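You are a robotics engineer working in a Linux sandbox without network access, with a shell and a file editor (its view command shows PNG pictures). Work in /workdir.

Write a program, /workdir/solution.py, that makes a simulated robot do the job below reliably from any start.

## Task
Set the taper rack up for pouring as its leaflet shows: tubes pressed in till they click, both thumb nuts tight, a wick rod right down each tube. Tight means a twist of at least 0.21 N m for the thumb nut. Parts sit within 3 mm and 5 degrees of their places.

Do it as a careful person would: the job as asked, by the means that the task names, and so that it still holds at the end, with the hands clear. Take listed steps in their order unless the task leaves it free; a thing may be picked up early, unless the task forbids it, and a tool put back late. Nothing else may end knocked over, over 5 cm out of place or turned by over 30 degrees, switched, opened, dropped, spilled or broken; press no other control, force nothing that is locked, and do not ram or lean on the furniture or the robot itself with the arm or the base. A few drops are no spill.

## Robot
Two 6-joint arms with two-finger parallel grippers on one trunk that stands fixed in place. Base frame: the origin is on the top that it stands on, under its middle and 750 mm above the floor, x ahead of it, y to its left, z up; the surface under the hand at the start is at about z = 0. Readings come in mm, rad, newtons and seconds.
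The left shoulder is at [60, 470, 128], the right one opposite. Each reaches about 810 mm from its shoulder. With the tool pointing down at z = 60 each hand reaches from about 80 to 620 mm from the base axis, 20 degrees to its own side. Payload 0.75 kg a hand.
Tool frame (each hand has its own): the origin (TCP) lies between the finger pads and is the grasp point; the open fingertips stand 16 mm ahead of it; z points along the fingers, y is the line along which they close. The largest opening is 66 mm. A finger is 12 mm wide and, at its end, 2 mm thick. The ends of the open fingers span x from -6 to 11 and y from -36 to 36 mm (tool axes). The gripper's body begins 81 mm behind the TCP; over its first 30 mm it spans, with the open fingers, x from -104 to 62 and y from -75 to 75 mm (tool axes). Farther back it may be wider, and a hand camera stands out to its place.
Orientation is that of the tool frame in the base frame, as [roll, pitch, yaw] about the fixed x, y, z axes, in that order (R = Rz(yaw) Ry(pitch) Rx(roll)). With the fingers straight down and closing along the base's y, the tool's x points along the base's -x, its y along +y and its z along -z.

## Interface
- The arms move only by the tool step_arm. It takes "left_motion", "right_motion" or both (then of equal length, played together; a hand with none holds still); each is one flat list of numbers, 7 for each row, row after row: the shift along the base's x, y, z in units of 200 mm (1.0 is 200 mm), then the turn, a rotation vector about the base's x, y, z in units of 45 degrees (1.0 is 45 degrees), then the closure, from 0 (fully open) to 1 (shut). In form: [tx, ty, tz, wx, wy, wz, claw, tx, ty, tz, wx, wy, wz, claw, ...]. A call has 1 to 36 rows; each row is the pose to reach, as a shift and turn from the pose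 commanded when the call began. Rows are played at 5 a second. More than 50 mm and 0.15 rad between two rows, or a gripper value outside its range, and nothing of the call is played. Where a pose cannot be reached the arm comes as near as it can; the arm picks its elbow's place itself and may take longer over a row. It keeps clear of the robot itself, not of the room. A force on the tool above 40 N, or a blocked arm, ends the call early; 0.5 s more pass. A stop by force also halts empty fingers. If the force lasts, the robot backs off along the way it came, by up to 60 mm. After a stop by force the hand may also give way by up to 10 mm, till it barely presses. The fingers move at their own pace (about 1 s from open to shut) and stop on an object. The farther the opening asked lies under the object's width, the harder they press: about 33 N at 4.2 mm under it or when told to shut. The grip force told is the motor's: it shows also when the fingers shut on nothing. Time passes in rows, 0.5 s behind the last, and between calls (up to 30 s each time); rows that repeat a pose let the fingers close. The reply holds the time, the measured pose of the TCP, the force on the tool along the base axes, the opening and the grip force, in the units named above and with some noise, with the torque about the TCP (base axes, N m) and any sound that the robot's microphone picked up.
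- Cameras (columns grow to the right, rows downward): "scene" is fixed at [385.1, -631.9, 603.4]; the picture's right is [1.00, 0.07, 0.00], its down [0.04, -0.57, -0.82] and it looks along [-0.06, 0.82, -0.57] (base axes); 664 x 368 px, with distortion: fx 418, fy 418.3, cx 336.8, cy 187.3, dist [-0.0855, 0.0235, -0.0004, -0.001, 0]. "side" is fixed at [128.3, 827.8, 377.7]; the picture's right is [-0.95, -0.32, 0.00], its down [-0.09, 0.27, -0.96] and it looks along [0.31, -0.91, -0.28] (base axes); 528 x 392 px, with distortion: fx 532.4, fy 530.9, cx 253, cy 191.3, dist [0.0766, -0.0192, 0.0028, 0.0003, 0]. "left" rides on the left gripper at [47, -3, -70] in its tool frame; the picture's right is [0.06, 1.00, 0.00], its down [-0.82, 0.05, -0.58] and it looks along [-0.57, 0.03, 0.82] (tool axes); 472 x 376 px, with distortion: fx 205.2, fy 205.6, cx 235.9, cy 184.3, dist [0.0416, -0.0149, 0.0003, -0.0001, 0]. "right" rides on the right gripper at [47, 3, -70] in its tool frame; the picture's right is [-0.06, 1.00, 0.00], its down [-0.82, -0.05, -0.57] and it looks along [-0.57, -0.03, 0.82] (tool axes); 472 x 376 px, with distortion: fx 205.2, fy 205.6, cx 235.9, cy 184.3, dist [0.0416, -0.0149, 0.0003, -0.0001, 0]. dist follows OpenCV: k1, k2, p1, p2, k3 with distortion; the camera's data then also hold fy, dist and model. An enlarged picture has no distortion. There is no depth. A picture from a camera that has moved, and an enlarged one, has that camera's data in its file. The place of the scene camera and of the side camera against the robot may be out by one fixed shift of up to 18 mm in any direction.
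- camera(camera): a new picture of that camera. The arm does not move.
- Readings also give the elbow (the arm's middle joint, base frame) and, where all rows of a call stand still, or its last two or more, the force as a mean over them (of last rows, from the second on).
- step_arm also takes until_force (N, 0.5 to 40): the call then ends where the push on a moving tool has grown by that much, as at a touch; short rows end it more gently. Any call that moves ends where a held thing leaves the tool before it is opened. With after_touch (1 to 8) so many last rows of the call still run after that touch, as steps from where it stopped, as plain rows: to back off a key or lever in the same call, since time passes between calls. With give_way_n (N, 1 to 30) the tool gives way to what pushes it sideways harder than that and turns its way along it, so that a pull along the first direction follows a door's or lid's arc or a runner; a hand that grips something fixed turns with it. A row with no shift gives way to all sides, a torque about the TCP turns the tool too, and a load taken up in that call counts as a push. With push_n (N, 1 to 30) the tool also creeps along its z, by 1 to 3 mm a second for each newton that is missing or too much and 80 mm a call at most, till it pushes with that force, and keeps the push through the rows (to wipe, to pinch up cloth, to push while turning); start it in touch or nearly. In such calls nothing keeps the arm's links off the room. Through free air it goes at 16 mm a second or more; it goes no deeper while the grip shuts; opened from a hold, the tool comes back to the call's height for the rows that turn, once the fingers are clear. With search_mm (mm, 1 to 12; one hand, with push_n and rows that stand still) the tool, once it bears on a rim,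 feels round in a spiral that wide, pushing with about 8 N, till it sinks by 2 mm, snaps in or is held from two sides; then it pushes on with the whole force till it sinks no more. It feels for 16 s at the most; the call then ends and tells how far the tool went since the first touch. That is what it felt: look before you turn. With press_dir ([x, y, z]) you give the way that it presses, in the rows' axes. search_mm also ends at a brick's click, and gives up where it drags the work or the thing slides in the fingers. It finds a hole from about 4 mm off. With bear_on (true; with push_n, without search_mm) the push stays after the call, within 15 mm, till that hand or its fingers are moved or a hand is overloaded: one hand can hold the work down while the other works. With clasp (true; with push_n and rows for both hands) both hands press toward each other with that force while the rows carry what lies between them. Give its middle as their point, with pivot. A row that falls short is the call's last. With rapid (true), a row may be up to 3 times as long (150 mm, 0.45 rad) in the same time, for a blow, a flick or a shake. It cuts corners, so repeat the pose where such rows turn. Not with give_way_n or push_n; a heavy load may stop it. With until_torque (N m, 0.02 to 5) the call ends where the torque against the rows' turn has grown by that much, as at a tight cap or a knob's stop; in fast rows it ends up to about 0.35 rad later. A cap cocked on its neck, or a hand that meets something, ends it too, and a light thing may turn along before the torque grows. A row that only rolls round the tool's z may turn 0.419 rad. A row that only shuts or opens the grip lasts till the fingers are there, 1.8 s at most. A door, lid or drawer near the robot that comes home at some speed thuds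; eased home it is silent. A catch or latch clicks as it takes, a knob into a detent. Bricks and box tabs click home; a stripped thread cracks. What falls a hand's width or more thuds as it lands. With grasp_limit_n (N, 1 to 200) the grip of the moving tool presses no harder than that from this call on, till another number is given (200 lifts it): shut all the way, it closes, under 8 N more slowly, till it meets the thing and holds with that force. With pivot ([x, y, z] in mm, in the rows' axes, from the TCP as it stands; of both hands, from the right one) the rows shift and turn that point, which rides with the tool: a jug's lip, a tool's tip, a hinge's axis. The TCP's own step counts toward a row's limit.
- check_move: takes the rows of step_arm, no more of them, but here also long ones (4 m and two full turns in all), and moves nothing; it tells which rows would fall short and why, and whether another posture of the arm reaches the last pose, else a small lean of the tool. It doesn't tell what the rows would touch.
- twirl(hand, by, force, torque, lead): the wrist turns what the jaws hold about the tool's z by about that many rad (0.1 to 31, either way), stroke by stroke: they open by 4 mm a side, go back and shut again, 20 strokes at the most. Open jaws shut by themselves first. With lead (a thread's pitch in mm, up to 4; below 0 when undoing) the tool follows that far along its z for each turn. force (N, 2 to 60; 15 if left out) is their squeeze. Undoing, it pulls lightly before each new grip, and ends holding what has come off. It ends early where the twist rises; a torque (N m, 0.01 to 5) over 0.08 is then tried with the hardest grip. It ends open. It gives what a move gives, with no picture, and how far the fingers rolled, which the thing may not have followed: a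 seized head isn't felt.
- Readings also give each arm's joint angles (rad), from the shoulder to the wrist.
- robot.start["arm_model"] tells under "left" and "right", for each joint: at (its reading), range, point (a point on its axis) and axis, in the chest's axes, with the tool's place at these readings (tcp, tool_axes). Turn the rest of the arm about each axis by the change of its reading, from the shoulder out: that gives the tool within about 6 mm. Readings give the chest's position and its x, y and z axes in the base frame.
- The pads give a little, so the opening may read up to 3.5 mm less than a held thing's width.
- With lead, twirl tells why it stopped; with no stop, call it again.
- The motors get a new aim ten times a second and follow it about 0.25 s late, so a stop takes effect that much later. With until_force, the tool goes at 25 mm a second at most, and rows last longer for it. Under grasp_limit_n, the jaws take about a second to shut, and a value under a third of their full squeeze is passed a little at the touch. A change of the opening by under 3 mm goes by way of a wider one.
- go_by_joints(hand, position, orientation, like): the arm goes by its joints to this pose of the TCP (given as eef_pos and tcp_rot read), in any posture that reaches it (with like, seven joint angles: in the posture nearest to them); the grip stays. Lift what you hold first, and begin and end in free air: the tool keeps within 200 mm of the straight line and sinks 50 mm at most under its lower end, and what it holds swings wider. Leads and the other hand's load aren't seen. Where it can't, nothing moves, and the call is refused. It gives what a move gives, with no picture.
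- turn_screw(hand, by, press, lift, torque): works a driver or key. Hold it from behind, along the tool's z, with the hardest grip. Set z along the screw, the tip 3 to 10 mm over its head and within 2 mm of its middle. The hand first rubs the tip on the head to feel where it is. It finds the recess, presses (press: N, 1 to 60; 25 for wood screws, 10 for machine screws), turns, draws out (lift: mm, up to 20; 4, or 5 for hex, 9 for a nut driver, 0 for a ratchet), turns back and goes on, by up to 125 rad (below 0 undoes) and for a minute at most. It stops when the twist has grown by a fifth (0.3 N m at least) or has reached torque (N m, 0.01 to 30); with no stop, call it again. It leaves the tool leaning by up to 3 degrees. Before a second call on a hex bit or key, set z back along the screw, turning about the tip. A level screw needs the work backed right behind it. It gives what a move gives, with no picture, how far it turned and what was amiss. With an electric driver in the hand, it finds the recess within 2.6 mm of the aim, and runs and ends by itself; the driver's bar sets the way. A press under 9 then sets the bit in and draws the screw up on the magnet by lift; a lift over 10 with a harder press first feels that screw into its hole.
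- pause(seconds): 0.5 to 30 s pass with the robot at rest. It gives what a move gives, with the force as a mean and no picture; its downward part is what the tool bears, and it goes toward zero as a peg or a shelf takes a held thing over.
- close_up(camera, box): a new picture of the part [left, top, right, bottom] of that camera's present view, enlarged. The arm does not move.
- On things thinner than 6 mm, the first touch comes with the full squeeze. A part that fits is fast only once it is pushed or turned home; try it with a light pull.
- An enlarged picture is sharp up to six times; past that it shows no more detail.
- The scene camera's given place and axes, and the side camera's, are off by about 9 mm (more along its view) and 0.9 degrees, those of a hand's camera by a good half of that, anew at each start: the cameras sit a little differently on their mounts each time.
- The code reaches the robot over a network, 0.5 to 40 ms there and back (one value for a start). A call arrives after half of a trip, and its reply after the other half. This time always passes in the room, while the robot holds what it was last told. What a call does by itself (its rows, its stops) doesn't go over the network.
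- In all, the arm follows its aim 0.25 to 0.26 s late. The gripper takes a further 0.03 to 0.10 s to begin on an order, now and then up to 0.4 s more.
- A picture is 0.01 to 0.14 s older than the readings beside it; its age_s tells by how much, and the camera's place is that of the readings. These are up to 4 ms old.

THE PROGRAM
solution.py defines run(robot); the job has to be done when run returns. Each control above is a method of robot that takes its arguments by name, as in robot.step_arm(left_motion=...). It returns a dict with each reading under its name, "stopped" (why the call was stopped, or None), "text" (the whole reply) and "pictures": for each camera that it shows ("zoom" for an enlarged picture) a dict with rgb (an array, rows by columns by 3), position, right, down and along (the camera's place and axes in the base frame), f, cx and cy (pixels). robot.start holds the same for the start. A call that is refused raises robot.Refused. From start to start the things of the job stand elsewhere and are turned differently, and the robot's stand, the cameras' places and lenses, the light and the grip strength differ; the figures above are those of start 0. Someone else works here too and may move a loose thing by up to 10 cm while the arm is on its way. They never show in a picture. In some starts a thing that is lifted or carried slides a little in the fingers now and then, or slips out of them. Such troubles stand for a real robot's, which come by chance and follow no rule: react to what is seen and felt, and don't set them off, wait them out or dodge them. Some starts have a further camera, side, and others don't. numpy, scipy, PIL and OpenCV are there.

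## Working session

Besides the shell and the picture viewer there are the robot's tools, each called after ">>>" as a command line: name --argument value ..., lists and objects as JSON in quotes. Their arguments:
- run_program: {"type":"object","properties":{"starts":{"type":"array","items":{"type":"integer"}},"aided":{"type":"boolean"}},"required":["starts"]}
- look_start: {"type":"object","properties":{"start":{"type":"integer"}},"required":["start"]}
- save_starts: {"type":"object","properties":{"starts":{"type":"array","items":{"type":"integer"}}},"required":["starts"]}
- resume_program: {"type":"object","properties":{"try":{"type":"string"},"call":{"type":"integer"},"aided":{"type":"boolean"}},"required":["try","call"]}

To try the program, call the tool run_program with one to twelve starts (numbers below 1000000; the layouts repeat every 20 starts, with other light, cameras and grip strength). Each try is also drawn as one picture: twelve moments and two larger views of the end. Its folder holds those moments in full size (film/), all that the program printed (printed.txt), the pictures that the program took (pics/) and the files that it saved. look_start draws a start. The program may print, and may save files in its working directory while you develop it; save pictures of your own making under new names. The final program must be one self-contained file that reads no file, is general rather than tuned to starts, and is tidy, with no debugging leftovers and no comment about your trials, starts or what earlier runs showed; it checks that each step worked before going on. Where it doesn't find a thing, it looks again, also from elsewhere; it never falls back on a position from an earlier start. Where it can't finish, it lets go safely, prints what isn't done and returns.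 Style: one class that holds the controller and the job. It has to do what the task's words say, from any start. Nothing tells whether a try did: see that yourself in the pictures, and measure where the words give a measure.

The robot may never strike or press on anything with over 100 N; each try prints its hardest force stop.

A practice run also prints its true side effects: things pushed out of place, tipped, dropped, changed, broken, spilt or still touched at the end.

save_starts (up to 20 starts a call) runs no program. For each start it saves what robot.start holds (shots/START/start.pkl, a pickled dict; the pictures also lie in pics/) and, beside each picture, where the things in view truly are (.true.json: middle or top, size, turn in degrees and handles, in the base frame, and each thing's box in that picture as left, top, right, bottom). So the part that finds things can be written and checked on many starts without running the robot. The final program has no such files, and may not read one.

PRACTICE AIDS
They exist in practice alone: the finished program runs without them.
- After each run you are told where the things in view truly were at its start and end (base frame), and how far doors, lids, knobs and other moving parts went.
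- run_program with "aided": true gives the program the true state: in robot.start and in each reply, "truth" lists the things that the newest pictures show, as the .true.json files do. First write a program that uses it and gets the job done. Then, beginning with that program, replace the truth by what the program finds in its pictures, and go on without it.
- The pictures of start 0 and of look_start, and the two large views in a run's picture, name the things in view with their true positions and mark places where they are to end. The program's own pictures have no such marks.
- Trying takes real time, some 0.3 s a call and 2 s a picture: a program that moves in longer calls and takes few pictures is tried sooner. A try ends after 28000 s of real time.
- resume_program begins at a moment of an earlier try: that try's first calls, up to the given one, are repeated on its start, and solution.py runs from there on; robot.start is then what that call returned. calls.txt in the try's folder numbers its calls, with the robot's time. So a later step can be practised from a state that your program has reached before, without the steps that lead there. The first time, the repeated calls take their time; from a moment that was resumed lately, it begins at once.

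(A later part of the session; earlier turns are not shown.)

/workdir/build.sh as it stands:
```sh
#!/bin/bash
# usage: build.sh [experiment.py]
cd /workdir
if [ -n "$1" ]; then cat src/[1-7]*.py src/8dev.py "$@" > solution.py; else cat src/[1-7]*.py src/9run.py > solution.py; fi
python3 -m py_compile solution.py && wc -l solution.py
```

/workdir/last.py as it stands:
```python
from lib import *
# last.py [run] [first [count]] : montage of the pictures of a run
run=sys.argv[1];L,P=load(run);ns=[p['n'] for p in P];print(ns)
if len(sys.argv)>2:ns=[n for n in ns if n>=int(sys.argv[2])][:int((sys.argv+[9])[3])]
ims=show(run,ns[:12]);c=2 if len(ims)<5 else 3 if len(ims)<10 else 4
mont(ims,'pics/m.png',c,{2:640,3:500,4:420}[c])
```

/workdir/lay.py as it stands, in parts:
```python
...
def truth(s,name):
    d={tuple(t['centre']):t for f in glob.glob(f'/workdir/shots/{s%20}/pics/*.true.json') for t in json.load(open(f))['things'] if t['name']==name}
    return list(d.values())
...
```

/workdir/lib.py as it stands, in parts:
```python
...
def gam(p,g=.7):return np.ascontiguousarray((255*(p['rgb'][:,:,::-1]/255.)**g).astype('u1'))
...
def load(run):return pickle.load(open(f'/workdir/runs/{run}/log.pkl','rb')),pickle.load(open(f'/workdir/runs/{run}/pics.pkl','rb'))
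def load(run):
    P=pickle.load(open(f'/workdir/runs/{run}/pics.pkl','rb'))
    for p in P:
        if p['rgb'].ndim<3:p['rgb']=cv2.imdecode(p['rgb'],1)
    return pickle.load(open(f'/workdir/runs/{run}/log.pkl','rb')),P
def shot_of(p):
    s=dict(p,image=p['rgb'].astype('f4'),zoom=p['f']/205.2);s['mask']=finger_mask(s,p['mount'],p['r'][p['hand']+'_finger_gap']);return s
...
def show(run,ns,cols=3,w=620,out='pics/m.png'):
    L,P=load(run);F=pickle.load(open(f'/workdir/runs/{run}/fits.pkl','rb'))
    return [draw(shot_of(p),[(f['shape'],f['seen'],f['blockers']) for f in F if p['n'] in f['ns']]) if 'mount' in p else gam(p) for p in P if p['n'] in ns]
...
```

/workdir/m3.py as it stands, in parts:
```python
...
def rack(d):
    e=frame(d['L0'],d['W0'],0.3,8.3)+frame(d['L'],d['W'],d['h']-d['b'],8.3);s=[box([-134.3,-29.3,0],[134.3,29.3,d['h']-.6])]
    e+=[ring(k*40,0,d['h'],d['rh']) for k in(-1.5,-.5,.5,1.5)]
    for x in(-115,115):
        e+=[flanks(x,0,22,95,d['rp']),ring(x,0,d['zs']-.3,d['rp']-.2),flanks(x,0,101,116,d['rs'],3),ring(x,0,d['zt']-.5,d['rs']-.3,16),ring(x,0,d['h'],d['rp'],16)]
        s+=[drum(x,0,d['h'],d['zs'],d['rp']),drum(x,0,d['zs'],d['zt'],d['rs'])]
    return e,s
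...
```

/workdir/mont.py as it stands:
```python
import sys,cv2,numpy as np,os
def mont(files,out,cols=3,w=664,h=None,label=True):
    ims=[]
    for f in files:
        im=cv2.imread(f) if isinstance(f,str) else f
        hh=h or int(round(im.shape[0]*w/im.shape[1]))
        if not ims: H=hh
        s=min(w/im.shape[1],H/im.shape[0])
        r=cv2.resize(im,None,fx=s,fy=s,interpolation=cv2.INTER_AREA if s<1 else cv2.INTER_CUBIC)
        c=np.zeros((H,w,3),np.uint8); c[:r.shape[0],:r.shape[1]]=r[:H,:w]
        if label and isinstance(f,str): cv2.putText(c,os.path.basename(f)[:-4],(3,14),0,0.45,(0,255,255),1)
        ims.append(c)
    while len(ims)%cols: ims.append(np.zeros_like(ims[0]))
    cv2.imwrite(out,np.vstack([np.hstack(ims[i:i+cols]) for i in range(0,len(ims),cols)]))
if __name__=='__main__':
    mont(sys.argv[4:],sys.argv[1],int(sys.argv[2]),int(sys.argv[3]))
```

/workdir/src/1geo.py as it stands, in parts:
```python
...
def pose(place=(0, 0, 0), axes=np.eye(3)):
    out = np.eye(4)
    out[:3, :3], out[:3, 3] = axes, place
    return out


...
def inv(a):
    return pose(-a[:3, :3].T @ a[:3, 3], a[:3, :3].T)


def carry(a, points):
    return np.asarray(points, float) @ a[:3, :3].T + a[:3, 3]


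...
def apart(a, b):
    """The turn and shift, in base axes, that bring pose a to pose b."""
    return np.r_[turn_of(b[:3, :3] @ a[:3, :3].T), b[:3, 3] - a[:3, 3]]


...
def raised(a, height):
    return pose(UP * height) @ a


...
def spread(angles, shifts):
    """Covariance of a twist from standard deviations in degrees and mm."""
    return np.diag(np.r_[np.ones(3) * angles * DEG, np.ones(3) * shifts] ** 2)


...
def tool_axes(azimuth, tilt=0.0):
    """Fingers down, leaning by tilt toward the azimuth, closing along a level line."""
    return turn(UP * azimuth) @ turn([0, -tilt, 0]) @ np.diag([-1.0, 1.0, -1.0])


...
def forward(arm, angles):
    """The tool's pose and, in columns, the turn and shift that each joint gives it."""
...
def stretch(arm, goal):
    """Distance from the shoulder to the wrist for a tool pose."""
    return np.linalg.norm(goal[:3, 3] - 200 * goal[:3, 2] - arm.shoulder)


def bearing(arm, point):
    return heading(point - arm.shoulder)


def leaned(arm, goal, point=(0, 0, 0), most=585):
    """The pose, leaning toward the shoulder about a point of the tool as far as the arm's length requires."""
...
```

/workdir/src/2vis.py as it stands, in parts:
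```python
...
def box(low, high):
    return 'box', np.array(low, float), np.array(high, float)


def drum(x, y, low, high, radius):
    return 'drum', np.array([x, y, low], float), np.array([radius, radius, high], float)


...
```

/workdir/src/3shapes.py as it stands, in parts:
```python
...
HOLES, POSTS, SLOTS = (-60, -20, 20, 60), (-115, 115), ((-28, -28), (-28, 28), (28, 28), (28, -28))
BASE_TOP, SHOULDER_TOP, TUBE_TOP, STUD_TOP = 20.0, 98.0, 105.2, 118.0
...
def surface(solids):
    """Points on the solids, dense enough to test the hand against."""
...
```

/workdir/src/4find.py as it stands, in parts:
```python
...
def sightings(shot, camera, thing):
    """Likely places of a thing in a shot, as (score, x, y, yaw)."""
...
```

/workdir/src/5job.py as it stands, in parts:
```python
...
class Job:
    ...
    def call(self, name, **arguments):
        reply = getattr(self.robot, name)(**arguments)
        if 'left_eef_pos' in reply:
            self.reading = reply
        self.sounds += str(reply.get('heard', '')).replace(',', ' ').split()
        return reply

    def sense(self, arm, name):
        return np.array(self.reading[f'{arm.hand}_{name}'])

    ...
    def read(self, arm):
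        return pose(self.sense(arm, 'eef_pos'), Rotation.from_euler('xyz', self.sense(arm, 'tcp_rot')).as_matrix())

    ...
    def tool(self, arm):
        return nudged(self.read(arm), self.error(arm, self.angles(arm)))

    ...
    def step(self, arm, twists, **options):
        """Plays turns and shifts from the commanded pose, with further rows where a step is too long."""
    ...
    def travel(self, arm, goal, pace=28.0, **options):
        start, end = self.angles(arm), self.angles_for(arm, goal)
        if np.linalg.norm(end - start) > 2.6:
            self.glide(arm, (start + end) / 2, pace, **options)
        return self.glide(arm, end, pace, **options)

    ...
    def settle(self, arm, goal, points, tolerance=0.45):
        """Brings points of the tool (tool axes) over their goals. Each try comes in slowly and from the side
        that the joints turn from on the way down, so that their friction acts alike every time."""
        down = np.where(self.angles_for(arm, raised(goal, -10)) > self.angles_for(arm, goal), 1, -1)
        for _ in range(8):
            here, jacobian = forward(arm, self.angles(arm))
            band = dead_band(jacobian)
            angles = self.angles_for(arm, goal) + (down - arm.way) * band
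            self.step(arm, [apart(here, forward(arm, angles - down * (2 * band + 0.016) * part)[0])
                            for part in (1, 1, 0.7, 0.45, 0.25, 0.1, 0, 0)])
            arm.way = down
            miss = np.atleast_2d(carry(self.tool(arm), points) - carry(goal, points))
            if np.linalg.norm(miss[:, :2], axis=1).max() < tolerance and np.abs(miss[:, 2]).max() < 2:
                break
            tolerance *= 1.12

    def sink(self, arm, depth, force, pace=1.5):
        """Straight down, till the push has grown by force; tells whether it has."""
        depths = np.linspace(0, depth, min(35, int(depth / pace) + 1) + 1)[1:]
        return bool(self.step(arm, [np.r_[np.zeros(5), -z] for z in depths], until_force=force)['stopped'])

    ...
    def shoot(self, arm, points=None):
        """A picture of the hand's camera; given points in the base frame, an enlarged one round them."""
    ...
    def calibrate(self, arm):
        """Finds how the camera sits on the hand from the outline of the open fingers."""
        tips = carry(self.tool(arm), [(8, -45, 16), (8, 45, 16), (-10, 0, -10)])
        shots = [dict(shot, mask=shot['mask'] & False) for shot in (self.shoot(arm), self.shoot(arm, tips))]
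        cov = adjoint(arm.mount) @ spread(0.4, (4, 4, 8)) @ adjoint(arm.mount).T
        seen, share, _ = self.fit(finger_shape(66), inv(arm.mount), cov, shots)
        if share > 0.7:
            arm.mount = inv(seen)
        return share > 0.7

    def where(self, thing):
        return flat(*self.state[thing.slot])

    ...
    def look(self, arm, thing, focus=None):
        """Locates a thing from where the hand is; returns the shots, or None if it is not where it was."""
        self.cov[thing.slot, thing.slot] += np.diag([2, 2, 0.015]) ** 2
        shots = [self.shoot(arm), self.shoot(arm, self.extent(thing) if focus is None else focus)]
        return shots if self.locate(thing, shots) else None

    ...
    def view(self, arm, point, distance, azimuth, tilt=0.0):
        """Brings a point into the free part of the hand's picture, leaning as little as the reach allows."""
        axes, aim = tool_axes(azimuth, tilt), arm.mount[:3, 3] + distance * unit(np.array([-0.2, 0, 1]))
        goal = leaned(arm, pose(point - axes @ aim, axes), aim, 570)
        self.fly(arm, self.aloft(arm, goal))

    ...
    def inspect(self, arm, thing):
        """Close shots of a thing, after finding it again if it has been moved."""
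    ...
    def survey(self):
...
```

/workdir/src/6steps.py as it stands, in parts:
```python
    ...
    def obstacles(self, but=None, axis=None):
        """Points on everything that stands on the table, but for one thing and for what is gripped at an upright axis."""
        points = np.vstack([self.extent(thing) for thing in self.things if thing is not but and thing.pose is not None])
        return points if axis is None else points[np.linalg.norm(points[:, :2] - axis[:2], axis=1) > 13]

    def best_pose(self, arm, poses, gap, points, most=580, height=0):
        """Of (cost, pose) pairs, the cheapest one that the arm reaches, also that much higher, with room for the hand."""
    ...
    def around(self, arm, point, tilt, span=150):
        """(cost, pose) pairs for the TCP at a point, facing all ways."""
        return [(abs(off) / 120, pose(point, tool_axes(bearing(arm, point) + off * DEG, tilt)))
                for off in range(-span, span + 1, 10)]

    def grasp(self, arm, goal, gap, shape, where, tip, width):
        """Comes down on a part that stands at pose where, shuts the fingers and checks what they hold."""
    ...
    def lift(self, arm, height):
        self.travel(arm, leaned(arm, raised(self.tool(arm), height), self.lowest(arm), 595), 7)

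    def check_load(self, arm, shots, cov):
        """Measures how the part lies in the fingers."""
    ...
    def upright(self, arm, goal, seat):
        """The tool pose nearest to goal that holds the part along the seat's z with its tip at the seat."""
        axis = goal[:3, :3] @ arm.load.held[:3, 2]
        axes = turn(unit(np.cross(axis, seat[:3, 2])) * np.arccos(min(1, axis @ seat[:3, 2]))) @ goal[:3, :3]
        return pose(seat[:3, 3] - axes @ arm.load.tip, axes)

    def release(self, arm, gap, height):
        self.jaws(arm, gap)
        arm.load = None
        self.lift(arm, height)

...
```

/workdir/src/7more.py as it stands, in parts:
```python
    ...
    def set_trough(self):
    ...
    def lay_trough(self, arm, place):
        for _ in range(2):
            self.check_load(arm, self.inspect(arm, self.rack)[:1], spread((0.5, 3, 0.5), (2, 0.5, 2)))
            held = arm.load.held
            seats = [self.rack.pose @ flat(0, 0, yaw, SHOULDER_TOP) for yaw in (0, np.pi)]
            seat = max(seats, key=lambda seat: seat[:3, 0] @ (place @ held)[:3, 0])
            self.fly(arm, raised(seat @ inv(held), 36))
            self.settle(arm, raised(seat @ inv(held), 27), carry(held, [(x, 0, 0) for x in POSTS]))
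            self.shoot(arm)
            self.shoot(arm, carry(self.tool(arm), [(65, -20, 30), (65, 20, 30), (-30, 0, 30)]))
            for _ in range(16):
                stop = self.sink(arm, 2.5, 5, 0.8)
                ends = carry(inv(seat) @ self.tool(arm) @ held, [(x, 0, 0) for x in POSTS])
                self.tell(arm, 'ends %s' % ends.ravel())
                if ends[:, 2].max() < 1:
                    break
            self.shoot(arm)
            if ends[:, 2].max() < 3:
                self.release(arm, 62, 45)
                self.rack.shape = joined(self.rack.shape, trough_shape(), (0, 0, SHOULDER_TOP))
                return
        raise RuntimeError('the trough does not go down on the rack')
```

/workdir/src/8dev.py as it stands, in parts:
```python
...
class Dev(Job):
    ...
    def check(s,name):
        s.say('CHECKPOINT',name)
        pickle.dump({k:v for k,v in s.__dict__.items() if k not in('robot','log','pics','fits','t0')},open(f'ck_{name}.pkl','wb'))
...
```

View /workdir/runs/014_start16/film.png

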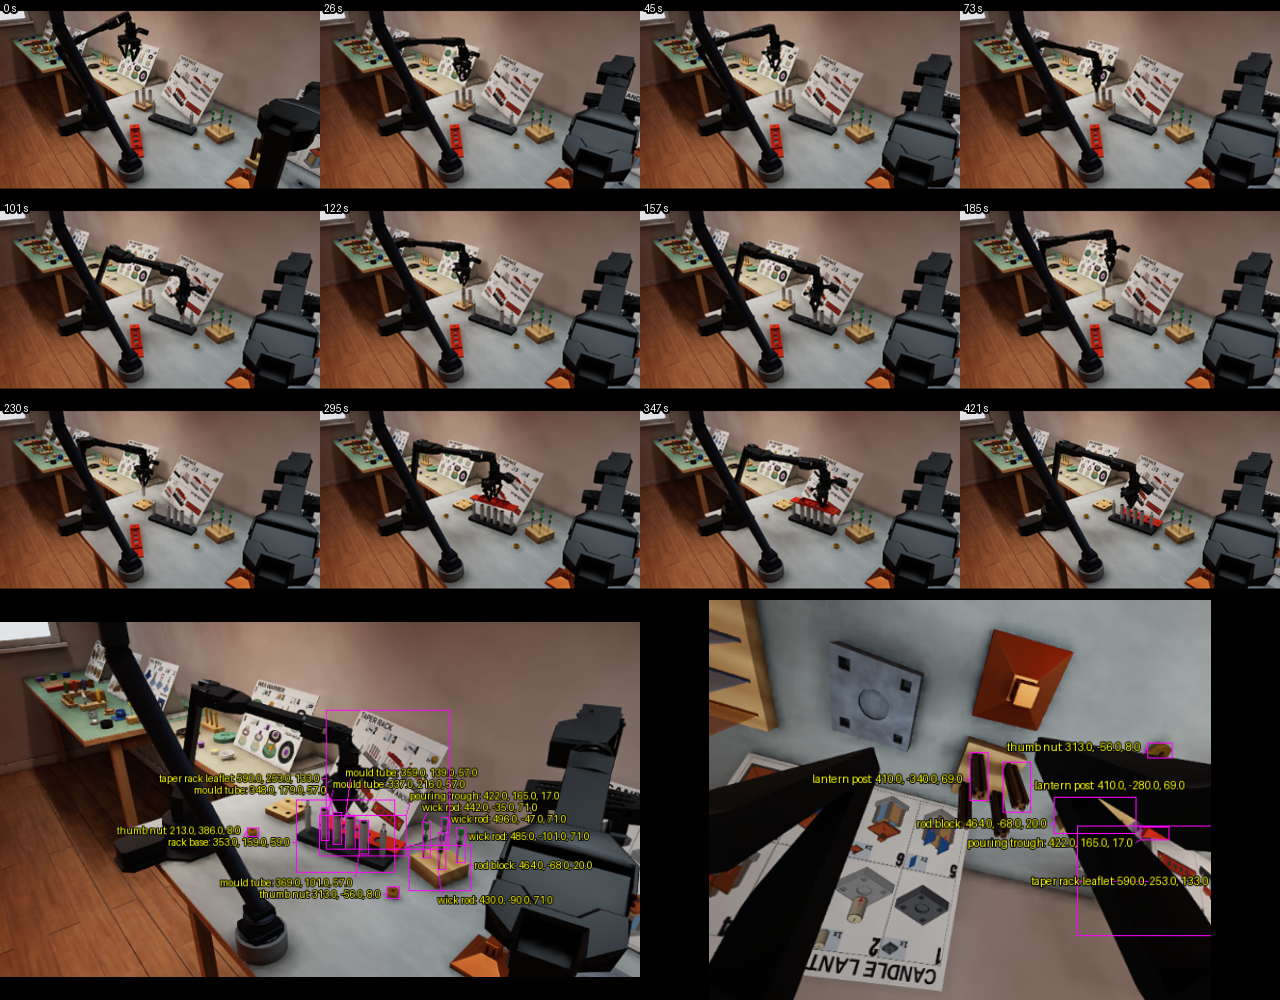

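```bash
cd /workdir; export OMP_NUM_THREADS=1 OPENBLAS_NUM_THREADS=1; head -12 runs/014_start16/out.txt | cut -c1-150; ls runs/014_start16/film; python3 last.py 011_start16 156 6
```

```text
#178 t331    step_arm STOP stopped in row 8 (left hand): the force on the tool passed its limit at 40 N (the readings are from after the stop) HEARD N
#181 t338    step_arm STOP stopped in row 8 (left hand): the force on the tool passed its limit at 43 N (the readings are from after the stop) HEARD N
#184 t344    step_arm STOP stopped in row 7 (left hand): the force on the tool passed its limit at 42 N (the readings are from after the stop) HEARD N
#184 t344   settle 8 [-1.78 -4.59 18.36] stretch 521 tilt 0
#185 t345    tip [-65.15   2.01 126.38] F [ 0.9 -0.3 10.3] M [ 0.26  0.08 -0.05] gap 13.5
#186 t347    tip [-65.28   2.   126.51] F [ 0.   1.1 12.5] M [0.27 0.05 0.  ] gap 13.5
#187 t348    tip [-65.35   2.01 126.52] F [-0.6  1.4 16.2] M [0.31 0.1  0.02] gap 13.5
#188 t350   lift 25 [ 0.34  0.34 -0.26 -0.48 -0.14 19.8 ] gap 13.5 grip 0.2 F [ 1.  -0.9 -2.5]
#192 t357    step_arm STOP stopped in row 8 (left hand): the force on the tool passed its limit at 43 N (the readings are from after the stop) HEARD N
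#194 t361    step_arm STOP stopped in row 8 (left hand): the force on the tool passed its limit at 41 N (the readings are from after the stop) HEARD N
#196 t365    step_arm STOP stopped in row 8 (left hand): the force on the tool passed its limit at 42 N (the readings are from after the stop) HEARD N
#198 t370    step_arm STOP stopped in row 8 (left hand): the force on the tool passed its limit at 43 N (the readings are from after the stop) HEARD N
00_0s.png
01_26s.png
02_45s.png
03_73s.png
04_101s.png
05_122s.png
06_157s.png
07_185s.png
08_230s.png
09_295s.png
10_347s.png
11_421s.png
[2, 3, 4, 6, 8, 9, 10, 12, 15, 17, 18, 20, 21, 24, 25, 28, 31, 34, 36, 37, 51, 52, 66, 67, 77, 78, 92, 93, 103, 104, 116, 117, 127, 128, 136, 137, 146, 147, 156, 157, 169, 173, 174]
```

```bash
cd /workdir; export OMP_NUM_THREADS=1 OPENBLAS_NUM_THREADS=1
python3 - <<'E'
p='src/5job.py';s=open(p).read()
s=s.replace("""            self.step(arm, [apart(here, forward(arm, angles - down * (2 * band + 0.016) * part)[0])
                            for part in (1, 1, 0.7, 0.45, 0.25, 0.1, 0, 0)])
            arm.way = down
""","""            reply = self.step(arm, [apart(here, forward(arm, angles - down * (2 * band + 0.016) * part)[0])
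                                    for part in (1, 1, 0.7, 0.45, 0.25, 0.1, 0, 0)])
            arm.way = down
            if reply['stopped'] or self.sense(arm, 'ft_force')[2] > 8:
                raise RuntimeError('the hand met something in its way')
""")
open(p,'w').write(s)
p='src/7more.py';s=open(p).read()
a=s.index("            self.shoot(arm)\n");b=s.index("                self.release(arm, 62")
s=s[:a]+'''            self.sink(arm, 18, 6)
            ends = carry(inv(seat) @ self.tool(arm) @ held, [(x, 0, 0) for x in POSTS])
            self.tell(arm, 'ends %s' % ends.ravel())
            if ends[:, 2].max() < 14:
'''+s[b:]
s+='''
    # Thumb nuts

    def stud(self, x):
        return self.where(self.rack) @ pose((x, 0, STUD_TOP))

    def take_nut(self, arm, nut):
        self.inspect(arm, nut)
        point = carry(nut.pose, (0, 0, 18.5))
        goal = self.best_pose(arm, self.around(arm, point, 0), 46, self.obstacles(but=nut), height=35, most=600)[1]
        self.grasp(arm, goal, 46, nut.shape, nut.pose, (0, 0, 0), 27.8)
        nut.pose = None
        self.lift(arm, 45)
'''
open(p,'w').write(s)
E
cat > x_a.py <<'E'
def experiment(s):
    s.survey()
    s.set_trough()
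    for a in s.arms:
        x=min(POSTS,key=lambda x:stretch(a,s.stud(x)));nut=min([n for n in s.nuts if n.pose is not None],key=lambda n:stretch(a,n.pose))
        s.take_nut(a,nut)
        p=s.stud(x)[:3,3];az=bearing(a,p)
        s.view(a,p,125,az);sh=s.look(a,s.rack,carry(s.stud(x),surface([box((-25,-25,-12),(25,25,-12))])))
        sh=[s.shoot(a),s.shoot(a,carry(s.tool(a),surface([drum(0,0,0,16,16)])))]
        s.check_load(a,sh,spread((2,2,.01),(2,2,2)))
        seat=s.rack.pose@pose((x,0,STUD_TOP));g=s.upright(a,pose(p,tool_axes(az)),seat)
        s.travel(a,leaned(a,raised(g,14),a.load.tip,600),10);s.settle(a,raised(g,4),a.load.tip,.4)
        def tell(t):s.tell(a,t+' tip %s'%carry(inv(seat)@s.tool(a),a.load.tip))
        s.shoot(a,carry(s.tool(a),surface([drum(0,0,0,16,16)])))
        s.sink(a,14,6,.8);tell('sunk');s.check('nut'+a.hand)
        s.shoot(a,carry(s.tool(a),surface([drum(0,0,0,16,16)])))
        for by in (6.3,15,31,31):
            r=s.call('twirl',hand=a.hand,by=by,lead=1.25,torque=.3);tell('twirl');print('     ',{k:v for k,v in r.items() if not k.startswith(('left_','right_','chest','text','pictures'))},[l for l in r['text'].split('\n') if not l.startswith(('left_','right_','chest'))])
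            s.shoot(a,carry(s.tool(a),surface([drum(0,0,0,16,26)])))
            if r['stopped']:break
        s.release(a,46,40)
    s.inspect(a,s.rack)
E
./build.sh x_a.py
```

```text
1155 solution.py
```

>>> run_program --starts '[2,3]'

```text
start 2: the program ran to its end; ended at 428 s after 130 calls; force stops 0; side effects: none; picture: runs/015_start2/film.png
truly, at the start (base frame, mm): rack base middle [360.0, 52.0, 59.0], turned -77.0 degrees; wick rod middle [476.0, -222.0, 71.0], turned 90.0 degrees; wick rod middle [476.0, -166.0, 71.0], turned 90.0 degrees; wick rod middle [421.0, -164.0, 71.0], turned 90.0 degrees; wick rod middle [420.0, -221.0, 71.0], turned 90.0 degrees; pouring trough middle [159.0, 161.0, 10.0], turned 112.0 degrees; mould tube middle [465.0, 306.0, 59.0], turned 95.0 degrees; mould tube middle [461.0, 361.0, 59.0], turned 95.0 degrees; mould tube middle [405.0, 357.0, 59.0], turned 95.0 degrees; mould tube middle [409.0, 301.0, 59.0], turned 95.0 degrees; thumb nut middle [265.0, 188.0, 8.0], turned -164.0 degrees; thumb nut middle [227.0, -1.0, 8.0], turned -90.0 degrees; rod block middle [449.0, -193.0, 20.0], turned -90.0 degrees; tube block middle [435.0, 331.0, 11.0], turned -85.0 degrees; taper rack leaflet middle [631.0, 34.0, 133.0], turned -86.0 degrees; lantern post middle [410.0, -380.0, 69.0], turned -90.0 degrees
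truly, at the end (base frame, mm): rack base middle [356.0, 51.0, 59.0], turned -79.0 degrees; wick rod middle [476.0, -222.0, 71.0], turned 90.0 degrees; wick rod middle [476.0, -166.0, 71.0], turned 90.0 degrees; wick rod middle [421.0, -164.0, 71.0], turned 90.0 degrees; wick rod middle [420.0, -221.0, 71.0], turned 90.0 degrees; pouring trough middle [356.0, 51.0, 108.0], turned 101.0 degrees; mould tube middle [465.0, 306.0, 59.0], turned 95.0 degrees; mould tube middle [461.0, 361.0, 59.0], turned 95.0 degrees; mould tube middle [405.0, 357.0, 59.0], turned 95.0 degrees; mould tube middle [409.0, 301.0, 59.0], turned 95.0 degrees; thumb nut middle [345.0, 211.0, 14.0], turned -73.0 degrees; thumb nut middle [379.0, -62.0, 119.0], turned 90.0 degrees; rod block middle [449.0, -193.0, 20.0], turned -90.0 degrees; taper rack leaflet middle [631.0, 34.0, 133.0], turned -86.0 degrees; tube block middle [435.0, 331.0, 11.0], turned -85.0 degrees; lantern post middle [410.0, -380.0, 69.0], turned -90.0 degrees
ok wall 823

start 3: the program ran to its end; ended at 511 s after 164 calls; force stops 0; side effects: none; picture: runs/015_start3/film.png
truly, at the start (base frame, mm): rack base middle [391.0, 61.0, 59.0], turned 92.0 degrees; wick rod middle [420.0, -216.0, 71.0], turned 57.0 degrees; wick rod middle [451.0, -170.0, 71.0], turned 57.0 degrees; wick rod middle [406.0, -138.0, 71.0], turned 57.0 degrees; wick rod middle [374.0, -184.0, 71.0], turned 57.0 degrees; pouring trough middle [194.0, 89.0, 10.0], turned -123.0 degrees; mould tube middle [477.0, 280.0, 59.0], turned 92.0 degrees; mould tube middle [475.0, 336.0, 59.0], turned 92.0 degrees; mould tube middle [419.0, 334.0, 59.0], turned 92.0 degrees; mould tube middle [421.0, 278.0, 59.0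], turned 92.0 degrees; thumb nut middle [228.0, 299.0, 8.0], turned -120.0 degrees; thumb nut middle [189.0, -72.0, 8.0], turned 116.0 degrees; rod block middle [413.0, -177.0, 20.0], turned -123.0 degrees; tube block middle [448.0, 307.0, 11.0], turned -88.0 degrees; lantern post middle [410.0, -380.0, 69.0], turned -90.0 degrees; taper rack leaflet middle [637.0, 57.0, 133.0], turned -92.0 degrees
truly, at the end (base frame, mm): rack base middle [391.0, 61.0, 59.0], turned 92.0 degrees; wick rod middle [420.0, -216.0, 71.0], turned 57.0 degrees; wick rod middle [451.0, -170.0, 71.0], turned 57.0 degrees; wick rod middle [406.0, -138.0, 71.0], turned 57.0 degrees; wick rod middle [374.0, -184.0, 71.0], turned 57.0 degrees; pouring trough middle [390.0, 60.0, 108.0], turned -88.0 degrees; mould tube middle [477.0, 280.0, 59.0], turned 92.0 degrees; mould tube middle [475.0, 336.0, 59.0], turned 92.0 degrees; mould tube middle [419.0, 334.0, 59.0], turned 92.0 degrees; mould tube middle [421.0, 278.0, 59.0], turned 92.0 degrees; thumb nut middle [387.0, 176.0, 114.0], turned -134.0 degrees; thumb nut middle [189.0, -72.0, 8.0], turned 116.0 degrees; rod block middle [413.0, -177.0, 20.0], turned -123.0 degrees; tube block middle [448.0, 307.0, 11.0], turned -88.0 degrees; lantern roof middle [295.0, -420.0, 32.0], turned -85.0 degrees; lantern post middle [410.0, -380.0, 69.0], turned -90.0 degrees
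RuntimeError('the fingers met something on the way down') wall 1073
```

```bash
cd /workdir; for s in 2 3; do sed -n '/CHECKPOINT held/,$p' runs/015_start$s/out.txt | cut -c1-700  | sed 's/  */ /g; s/^#\([0-9]*\) t/\1 t/'; done
```

```text
45 t90 CHECKPOINT held
49 t96 locate left rack True 0.89 [347.94 42.21 101.31] moved [ 0.23 -0.08 -0.12 -0.14 0.18 -1.5 ]
49 t96 load 0.75 [ 0.09 0.14 0.03 -0.44 0.04 -0.36] tip [-1.25 -0.03 16.89]
59 t120 settle 8 [-0.28 0.79 1.66 -0.79 0.68 1.64] stretch 557 tilt 0
60 t123 ends [-114.28 -0.82 9.83 115.71 0.22 9.82] F [ 0.6 -2.2 0.7] M [ 0.1 0.03 -0.07] gap 50.0
62 t126 lift 45 [-0.04 -0. 0.05 1.19 -1.25 47.06] gap 61.8 grip 0.0 F [-3.8 5.4 -2.9]
65 t128 locate left nut True 0.75 [256.02 179.18 6.58] moved [ 0.01 -0.03 1.45 0.48 -0.33 -0.42]
69 t141 settle 2 [-0.84 0.03 -0.3 ] stretch 372 tilt 0
71 t145 grasp miss [-0.17 0.19 -0.17 -0.17 0.56 -0.69] held [ 0.11 0. 17.81]
72 t147 lift 45 [ 0.12 0.23 0.19 0.47 -1.32 45.19] gap 26.9 grip 25.0 F [ 0.6 0.2 -2.9]
76 t154 locate left rack True 0.81 [347.73 43.05 101.61] moved [0.01 0.25 0.16 0.42 0.52 0.98]
78 t154 load 0.81 [-0.08 0.11 -0. -0.92 -0.3 -2.72] tip [-0.83 0.18 20.53]
85 t170 settle 6 [-0.31 0.4 0.41] stretch 462 tilt 0
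87 t173 step_arm STOP stopped in row 11 (left hand): until_force HEARD None
87 t173 sunk tip [ 0.85 -0.77 -2.63] F [-0.2 0.6 0.4] M [-0.07 -0.01 0.01] gap 26.8
87 t173 CHECKPOINT nutleft
89 t195 twirl STOP the grip shut on nothing HEARD thud
89 t195 twirl tip [ 2.54 0.2 -2.67] F [-1.1 1.5 -0.8] M [-0.07 0.02 0. ] gap 0.3
 {'stopped': 'the grip shut on nothing', 'clock': 194.7, 'heard': 'thud', 'fingers rolled': 2.618, 'strokes': 2} ['clock: 194.7', 'heard: thud', 'fingers rolled: 2.618', 'strokes: 2', 'stopped: the grip shut on nothing']
92 t198 lift 40 [-0.4 -0.37 -0.08 0.54 -1.24 45.06] gap 45.8 grip 0.0 F [-0.1 -0.4 -1.5]
96 t205 locate right nut True 0.81 [231.46 -9.1 -4.9 ] moved [-0.33 0.07 -0.44 -0.86 0.5 -1.01]
99 t212 settle 1 [ 0.14 -0.13 -0.25] stretch 507 tilt 0
101 t216 grasp miss [-0.29 0.16 1.22 -6.83 -0.05 2.62] held [ 1.15 0. 21.1 ]
102 t218 lift 45 [ 0.09 -0.1 -0.89 5.54 0.48 42.36] gap 26.2 grip 25.4 F [-0.7 0.7 -3.1]
106 t222 locate right rack True 0.71 [358.57 46.64 104.58] moved [ 0.85 0.42 2.02 -3.18 -13.55 -1.14]
108 t222 load 0.81 [ 0.13 0.61 0. -0.81 2.89 2.9 ] tip [-1.84 0. 18.19]
117 t243 settle 8 [-0.38 -0.21 -0.12] stretch 564 tilt 1
119 t245 step_arm STOP stopped in row 7 (right hand): until_force HEARD None
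119 t245 sunk tip [ 0.3 -0.35 -1.29] F [-0.3 -0.5 -3.8] M [ 0.14 -0.02 -0.01] gap 26.2
119 t245 CHECKPOINT nutright
121 t304 twirl tip [-2.4 0.53 6.05] F [3.4 3.9 1.3] M [-0.07 0.08 -0.01] gap 41.4
 {'stopped': None, 'clock': 304.4, 'fingers rolled': 6.301, 'strokes': 8} ['clock: 304.4', 'fingers rolled: 6.301', 'strokes: 8']
123 t418 twirl STOP the twist at the wrist rose to the torque asked for HEARD None
123 t418 twirl tip [ -1.18 5.2 -13.02] F [-2.2 -1.7 -1.6] M [ 0.04 -0.05 0. ] gap 66.2
 {'stopped': 'the twist at the wrist rose to the torque asked for', 'clock': 418.4, 'fingers rolled': 7.261, 'strokes': 6} ['clock: 418.4', 'fingers rolled: 7.261', 'strokes: 6', 'stopped: the twist at the wrist rose to the torque asked for']
126 t421 step_arm STOP stopped in row 6 (right hand): the held thing left the tool HEARD None
126 t421 lift 40 [ 0.03 0.11 -0.62 0.91 0.48 22.02] gap 46.2 grip 0.1 F [3.3 3.4 1.1]
130 t428 locate right rack True 0.79 [357.54 46.73 103.45] moved [-0.26 -0.33 -1.58 0.64 1.38 6.04]
65 t118 CHECKPOINT held
69 t126 locate left rack True 0.81 [381.06 47.01 93.05] moved [ 0.11 -0. 0.01 -2.28 -1. -1.1 ]
69 t126 load 0.75 [-0.04 -0.04 0.01 0.62 0.02 0.05] tip [ 3.15 -0.02 18.2 ]
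79 t150 settle 8 [-0.25 0.57 1.24 -0.36 0.56 1.79] stretch 552 tilt 8
80 t153 ends [-113.91 0.32 8.32 116.08 1.24 9.14] F [ 0.7 -0.8 0.9] M [0.1 0.02 0.01] gap 49.8
82 t157 lift 45 [-0.48 -0.47 -0.36 1.83 -2. 52.64] gap 61.6 grip 0.0 F [-3.5 5. -2.5]
85 t162 locate left nut False 0.37 [264.28 560.48 0. ] moved [-0.01 0.01 -0.02 -0.37 -0.72 0.27]
89 t169 locate left nut False 0.20 [524. 212. 0.] moved [-0. -0. 0.01 1.9 -0.33 -0. ]
91 t171 locate left nut False 0.00 [532. 268. 0.] moved [0. 0. 0. 0. 0. 0.]
96 t179 locate left nut False 0.51 [ 92. 488. 0.] moved [-0.04 0.04 0.01 -0.23 0.6 0.43]
98 t181 locate left nut False 0.49 [144. 520. 0.] moved [-0.01 0.01 -0. 1.63 -0.49 0.3 ]
100 t186 locate left nut False 0.49 [548. 256. 0.] moved [ -0.05 -0.04 0.01 40.15 -49.45 0.08]
104 t194 locate left nut False 0.52 [544. 248. 0.] moved [ -0.03 -0.02 0. 43.13 -39.39 -0.02]
106 t198 locate left nut True 0.58 [273.46 559.91 0. ] moved [ 0. 0.01 0.11 54.52 40.42 0.88]
109 t200 locate left nut False 0.34 [273.46 559.91 0. ] moved [-0.01 -0.03 -0.04 0.74 -0.92 -0.21]
113 t207 locate left nut False 0.30 [512. 220. 0.] moved [-0. 0. -0. -0.84 0.65 -0.03]
117 t214 locate left nut False 0.51 [548. 256. 0.] moved [ -0.03 -0.03 -0.03 37.97 -48.26 0.06]
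119 t219 locate left nut False 0.48 [144. 520. 0.] moved [-0. -0.01 0.11 65.64 41.39 1.06]
121 t224 locate left nut True 0.83 [224.1 288.65 5.44] moved [ 0. 0. 5.64 4. -3.16 -0.26]
124 t225 locate left nut True 0.81 [225.13 287.52 8.04] moved [ 0.04 -0.01 2.69 0.5 -0.49 -0.92]
128 t234 settle 2 [ 0.05 0.06 -0.62] stretch 276 tilt 0
130 t237 grasp miss [ 0.11 -0.21 0.33 0.94 0.12 0.69] held [ 0.57 0. 19.19]
131 t240 lift 45 [-0.11 0.34 -0.38 -0.37 -0.7 44.38] gap 26.6 grip 28.7 F [ 0.7 -1.1 -2.7]
135 t244 locate left rack True 0.75 [382.16 47.76 91.77] moved [ 0.05 0.25 0.1 -0.82 -3.72 1.17]
137 t244 load 0.82 [-0.42 -0.47 0. 1.37 -1.39 0.35] tip [-1.35 0.34 18.84]
142 t255 settle 4 [-0.08 -0.32 -0.65] stretch 492 tilt 0
144 t259 step_arm STOP stopped in row 16 (left hand): until_force HEARD None
144 t259 sunk tip [-1.11 -2.02 -6.18] F [-0.4 0.5 -1.2] M [-0.08 -0.07 0.01] gap 26.4
144 t259 CHECKPOINT nutleft
146 t288 twirl tip [-1.36 -1.03 -8.87] F [ 1. -0.6 -0.4] M [ 0.05 -0.07 0.02] gap 41.6
 {'stopped': None, 'clock': 287.6, 'fingers rolled': 6.301, 'strokes': 4} ['clock: 287.6', 'fingers rolled: 6.301', 'strokes: 4']
148 t340 twirl tip [ -0.17 1.14 -12.04] F [ 0. -0.5 0.2] M [-0.09 0.01 0. ] gap 41.6
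 {'stopped': None, 'clock': 339.9, 'fingers rolled': 14.992, 'strokes': 6} ['clock: 339.9', 'fingers rolled: 14.992', 'strokes: 6']
150 t407 twirl tip [ 1.7 -0.63 -13.68] F [0.5 1.2 0.7] M [0.02 0. 0. ] gap 62.5
 {'stopped': None, 'clock': 407.0, 'fingers rolled': 16.057, 'strokes': 6} ['clock: 407.0', 'fingers rolled: 16.057', 'strokes: 6']
152 t489 twirl STOP the grip shut on nothing HEARD None
152 t489 twirl tip [-26.41 0.92 -6.52] F [-0.6 0.4 0.4] M [-0.04 0. -0.01] gap 0.0
 {'stopped': 'the grip shut on nothing', 'clock': 489.2, 'fingers rolled': 4.503, 'strokes': 3} ['clock: 489.2', 'fingers rolled: 4.503', 'strokes: 3', 'stopped: the grip shut on nothing']
155 t493 lift 40 [-0.41 -0.42 -0.23 0.42 -1.25 46.47] gap 46.0 grip 0.0 F [-0.1 -0.3 -1. ]
159 t500 locate right nut True 0.76 [179.51 -95.39 5.1 ] moved [-0.15 0.01 1.72 0.99 0.11 -0.67]
163 t508 settle 2 [-0.65 0.84 0.02] stretch 412 tilt 0
164 t511 step_arm STOP stopped in row 7 (right hand): until_force HEARD None
Traceback (most recent call last):
 File "solution.py", line 1131, in run
 try: res=experiment(s) or res
 ~~~~~~~~~~^^^
 File "solution.py", line 1139, in experiment
 s.take_nut(a,nut)
 ~~~~~~~~~~^^^^^^^
 File "solution.py", line 1076, in take_nut
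 self.grasp(arm, goal, 46, nut.shape, nut.pose, (0, 0, 0), 27.8)
 ~~~~~~~~~~^^^^^^^^^^^^^^^^^^^^^^^^^^^^^^^^^^^^^^^^^^^^^^^^^^^^^
 File "solution.py", line 1117, in grasp
 Job.grasp(s,arm,goal,*a,**k);s.say(' grasp miss',apart(goal,s.tool(arm))*U6,'held',arm.load.held[:3,3])
 ~~~~~~~~~^^^^^^^^^^^^^^^^^^^
 File "solution.py", line 931, in grasp
 raise RuntimeError('the fingers met something on the way down')
RuntimeError: the fingers met something on the way down
```

```bash
cd /workdir; export OMP_NUM_THREADS=1 OPENBLAS_NUM_THREADS=1; cat >> lib.py <<'E'
def trace(run,a,b,h):
    for l in pickle.load(open(f'/workdir/runs/{run}/log.pkl','rb')):
        r=l['r'];m=l['kw'].get(h+'_motion')
        if a<=l['n']<=b and m:print(l['n'],len(m)//7,np.array(m[-7:-4])*200,'%.2f'%m[-1],r[h+'_eef_pos'],r[h+'_ft_force'],r[h+'_finger_gap'],r[h+'_joint angles'],r.get('heard') or '',r.get('stopped') or '',[k for k in r if not k.startswith(('left_','right_','chest','text','stopped','clock','heard','left j','right j'))])
E
python3 - <<'E'
from lib import *
trace('015_start2',97,102,'right');trace('015_start3',160,164,'right')
ims=show('015_start2',[78,86,88,96,108,118,120,122])+show('015_start3',[143,145,147,151])
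mont(ims,'pics/m.png',4,400)
E
```

```text
97 8 [-4.79 -5.51 16.67] 0.30 [225.4, -6.0, 172.8] [2.0, 7.5, 1.1] 45.8 [1.21, 0.504, 0.0, 1.03, 0.045, 1.628, -0.52]   []
98 9 [   1.45   -4.03 -128.1 ] 0.30 [226.5, -12.5, 59.9] [-0.1, 0.7, 2.0] 45.8 [1.208, 0.546, 0.0, 1.342, 0.033, 1.279, -0.524]   []
99 8 [ -0.06   4.83 -10.74] 0.30 [226.6, -7.8, 48.9] [0.4, -0.7, 2.1] 45.8 [1.213, 0.571, 0.0, 1.34, 0.033, 1.25, -0.511]   []
100 7 [ -0.21  -0.06 -33.99] 0.30 [226.3, -8.4, 17.9] [-0.2, 0.2, 8.2] 46.1 [1.213, 0.609, 0.0, 1.381, 0.033, 1.171, -0.518]   []
101 2 [0. 0. 0.] 1.00 [219.7, -8.0, 17.6] [-2.9, -4.0, 10.0] 26.3 [1.225, 0.611, 0.0, 1.381, 0.035, 1.18, -0.527]   []
102 8 [ 1.32  4.45 64.3 ] 1.00 [225.1, -7.2, 60.2] [-0.7, 0.7, -3.1] 26.2 [1.215, 0.562, 0.0, 1.314, 0.031, 1.293, -0.518]   []
160 2 [ 2.85  2.84 -1.  ] 0.30 [180.4, -82.3, 174.0] [-1.3, -2.8, -1.7] 46.0 [1.264, 0.127, 0.0, 1.593, 0.012, 1.36, -0.005]   []
161 9 [  -0.4    -6.33 -115.94] 0.30 [180.7, -86.0, 61.8] [-0.2, 0.4, 1.5] 46.0 [1.26, 0.236, 0.0, 1.838, 0.014, 1.009, -0.007]   []
162 8 [  0.35   1.68 -11.11] 0.30 [181.6, -85.0, 50.5] [0.3, 0.6, 1.8] 46.0 [1.262, 0.25, 0.0, 1.861, 0.009, 0.958, 0.0]   []
163 8 [-0.8   0.75  0.18] 0.30 [180.1, -83.4, 50.7] [0.2, -0.1, 1.7] 46.0 [1.265, 0.257, 0.0, 1.85, 0.009, 0.97, -0.002]   []
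164 7 [  0.84  -1.   -33.76] 0.30 [181.8, -84.3, 21.1] [0.2, -1.6, 2.0] 46.0 [1.257, 0.311, 0.0, 1.881, 0.021, 0.888, -0.028]  stopped in row 7 (right hand): the force on the tool changed by as much as was asked; the commanded pose now lies on the row's line, as far along as the tool got []
```

View /workdir/pics/m.png

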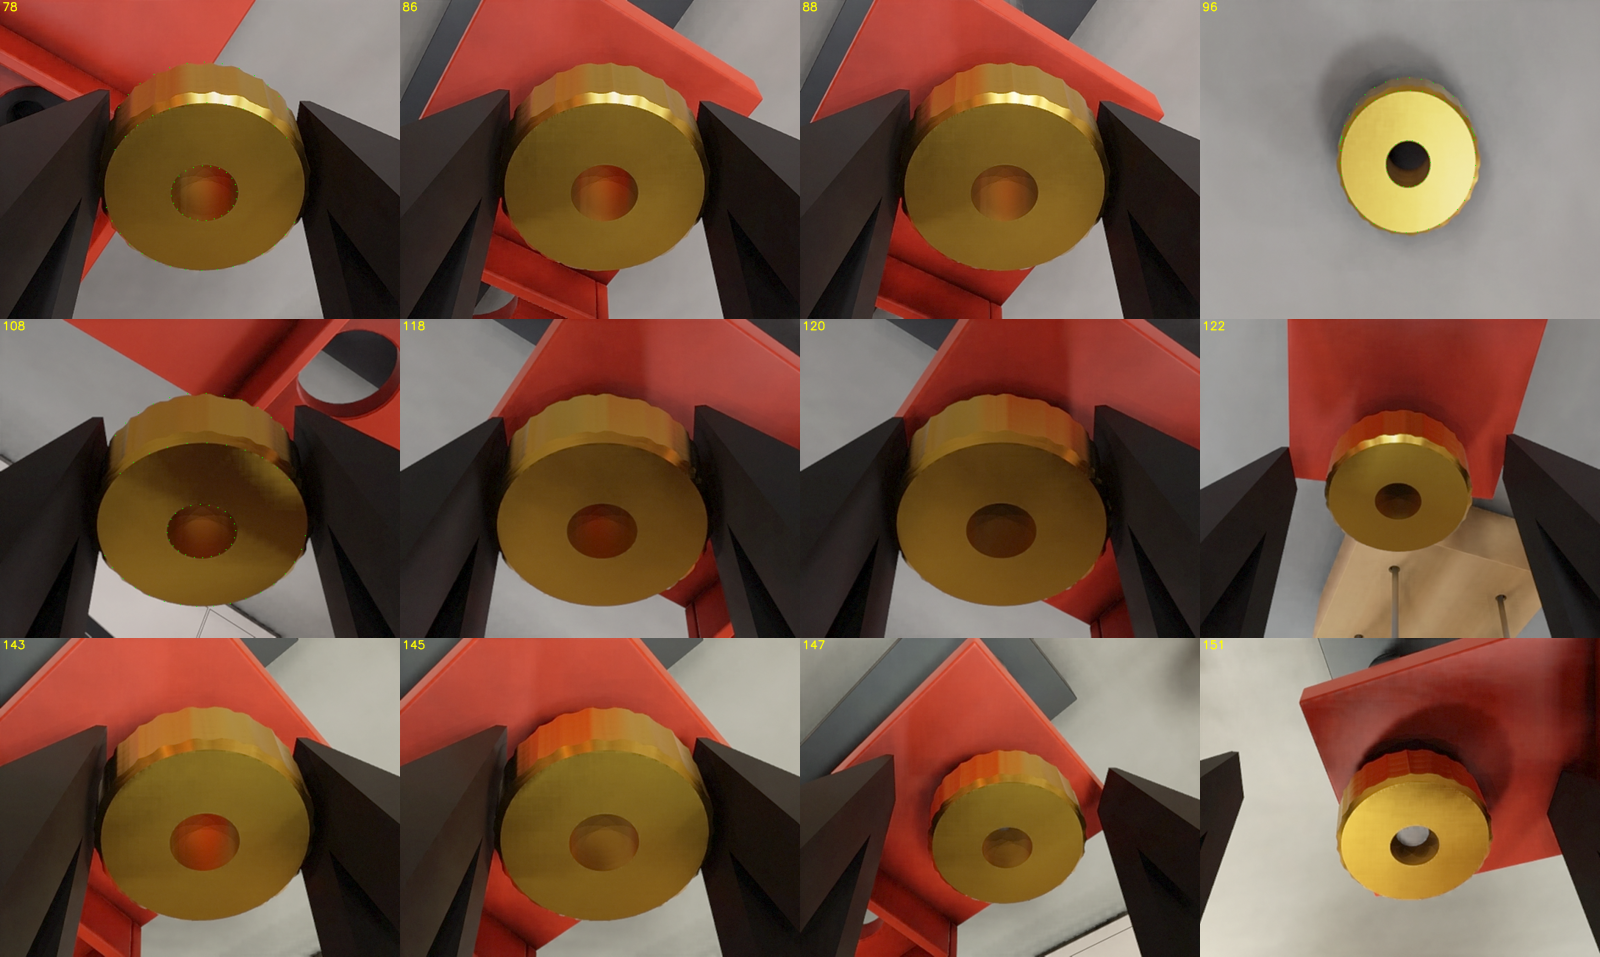

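```bash
cd /workdir; export OMP_NUM_THREADS=1 OPENBLAS_NUM_THREADS=1; head -24 runs/015_start3/out.txt | cut -c1-100; python3 - <<'E'
from lay import *
L,P=load('015_start3');nut=SimpleNamespace(name='nut',size=(12,12,14),period=.1)
print([t['centre'] for t in truth(3,'thumb nut')])
ims=[]
for p in P[:8]:
    if p['f']<300:
        s=shot_of(p);print(p['n'],[(round(float(a),2),int(x),int(y)) for a,x,y,_ in sightings(s,p['camera'],nut)]);ims.append(gam(p,1))
mont([ims[i] for i in(0,2,3,5)],'pics/m.png',4,470)
E
```

```text
#15 t16 locate left rack True 0.91 [379.58  48.76  93.35] moved [ -3.54  -3.14   3.84  21.28 -31.43 
#17 t21 locate left tube block True 0.64 [ 397.27 -190.05   57.83] moved [-0.97  1.07 -1.87 -8.31 29
#18 t21   spot 0.48 [-0.41  0.33  0.    0.63  0.75 -0.35]
#18 t21   spot 0.25 [-0.06  0.61  0.    1.17  0.08 -0.25]
#18 t21   spot 0.28 [ 0.42  0.53 -0.    1.05 -0.87  0.13]
#18 t21   spot 0.28 [-0.69 -0.2  -0.   -0.33  1.26 -0.27]
#20 t26 locate left tube block True 0.79 [445.95 292.07   4.17] moved [-0.01 -0.07 -1.78 16.96 -9.61
#21 t26   spot 0.78 [-0.07  0.03  0.   -0.33 -0.01 -0.14]
#21 t26   spot 0.78 [-0.02  0.07  0.   -0.14  0.28 -0.08]
#21 t26   spot 0.83 [-0.    0.26  0.    0.26  0.09 -0.04]
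#21 t26   spot 0.79 [ 0.12  0.16 -0.    0.11 -0.24 -0.06]
#24 t33 locate right rod block True 0.88 [ 389.7  -195.45   54.13] moved [-0.25 -3.91  0.12 24.28 -8
#25 t33   spot 0.74 [ 2.78  3.29  0.    5.24 -5.12  0.18]
#25 t33   spot 0.71 [ 1.79  4.76  0.    8.22 -3.    0.29]
#25 t33   spot 0.80 [ 3.55  5.52  0.    9.57 -6.36  0.36]
#25 t33   spot 0.79 [ 1.97  2.36 -0.    4.05 -3.74  0.15]
#28 t42 locate left trough True 0.90 [184.16  77.    59.08] moved [ 0.05 -0.01 -0.98 -3.46  3.49 -1.
#31 t49 locate right nut True 0.82 [178.15 -97.51   3.46] moved [  0.05   0.12   3.6  -11.29 -18.69 
#34 t56 locate left nut False 0.54 [176. 520.   0.] moved [ 0.04 -0.05  1.16 63.24 41.77  0.97]
#36 t59 locate left nut False 0.42 [436. 528.   0.] moved [ 0.   -0.04  0.15 45.44  7.39  0.11]
#39 t65 locate right nut False 0.49 [ 540. -244.    0.] moved [  0.88   0.54   0.29 -14.91  82.08  -
#44 t74 locate left nut False 0.21 [428. 120.   0.] moved [ 0.   -0.    0.   -0.2  -2.01  0.02]
#46 t79 locate left nut False 0.52 [144. 520.   0.] moved [ 0.03 -0.05  0.18 66.45 42.22  2.01]
#48 t81 locate left nut False 0.48 [ 92. 484.   0.] moved [-0.02  0.03 -0.    0.46  0.38  0.43]
[[228.0, 299.0, 8.0], [189.0, -72.0, 8.0]]
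2 [(1.0, 228, -48), (0.84, 96, 404), (0.84, 96, 368), (0.82, 476, 168)]
3 [(1.0, 228, -44), (0.85, 96, 404), (0.84, 96, 368), (0.83, 476, 168)]
6 [(0.87, 240, -68), (0.85, 492, -4), (0.82, 228, 188), (0.81, 480, 152)]
8 [(1.0, 176, -72), (0.87, 516, -264), (0.81, 352, 324), (0.81, 116, 12)]
9 [(1.0, 176, -72), (0.87, 516, -264), (0.82, 116, 12), (0.81, 352, 324)]
12 [(0.88, 532, 44), (0.86, 548, -200), (0.84, 388, 204), (0.83, 504, -260)]
```

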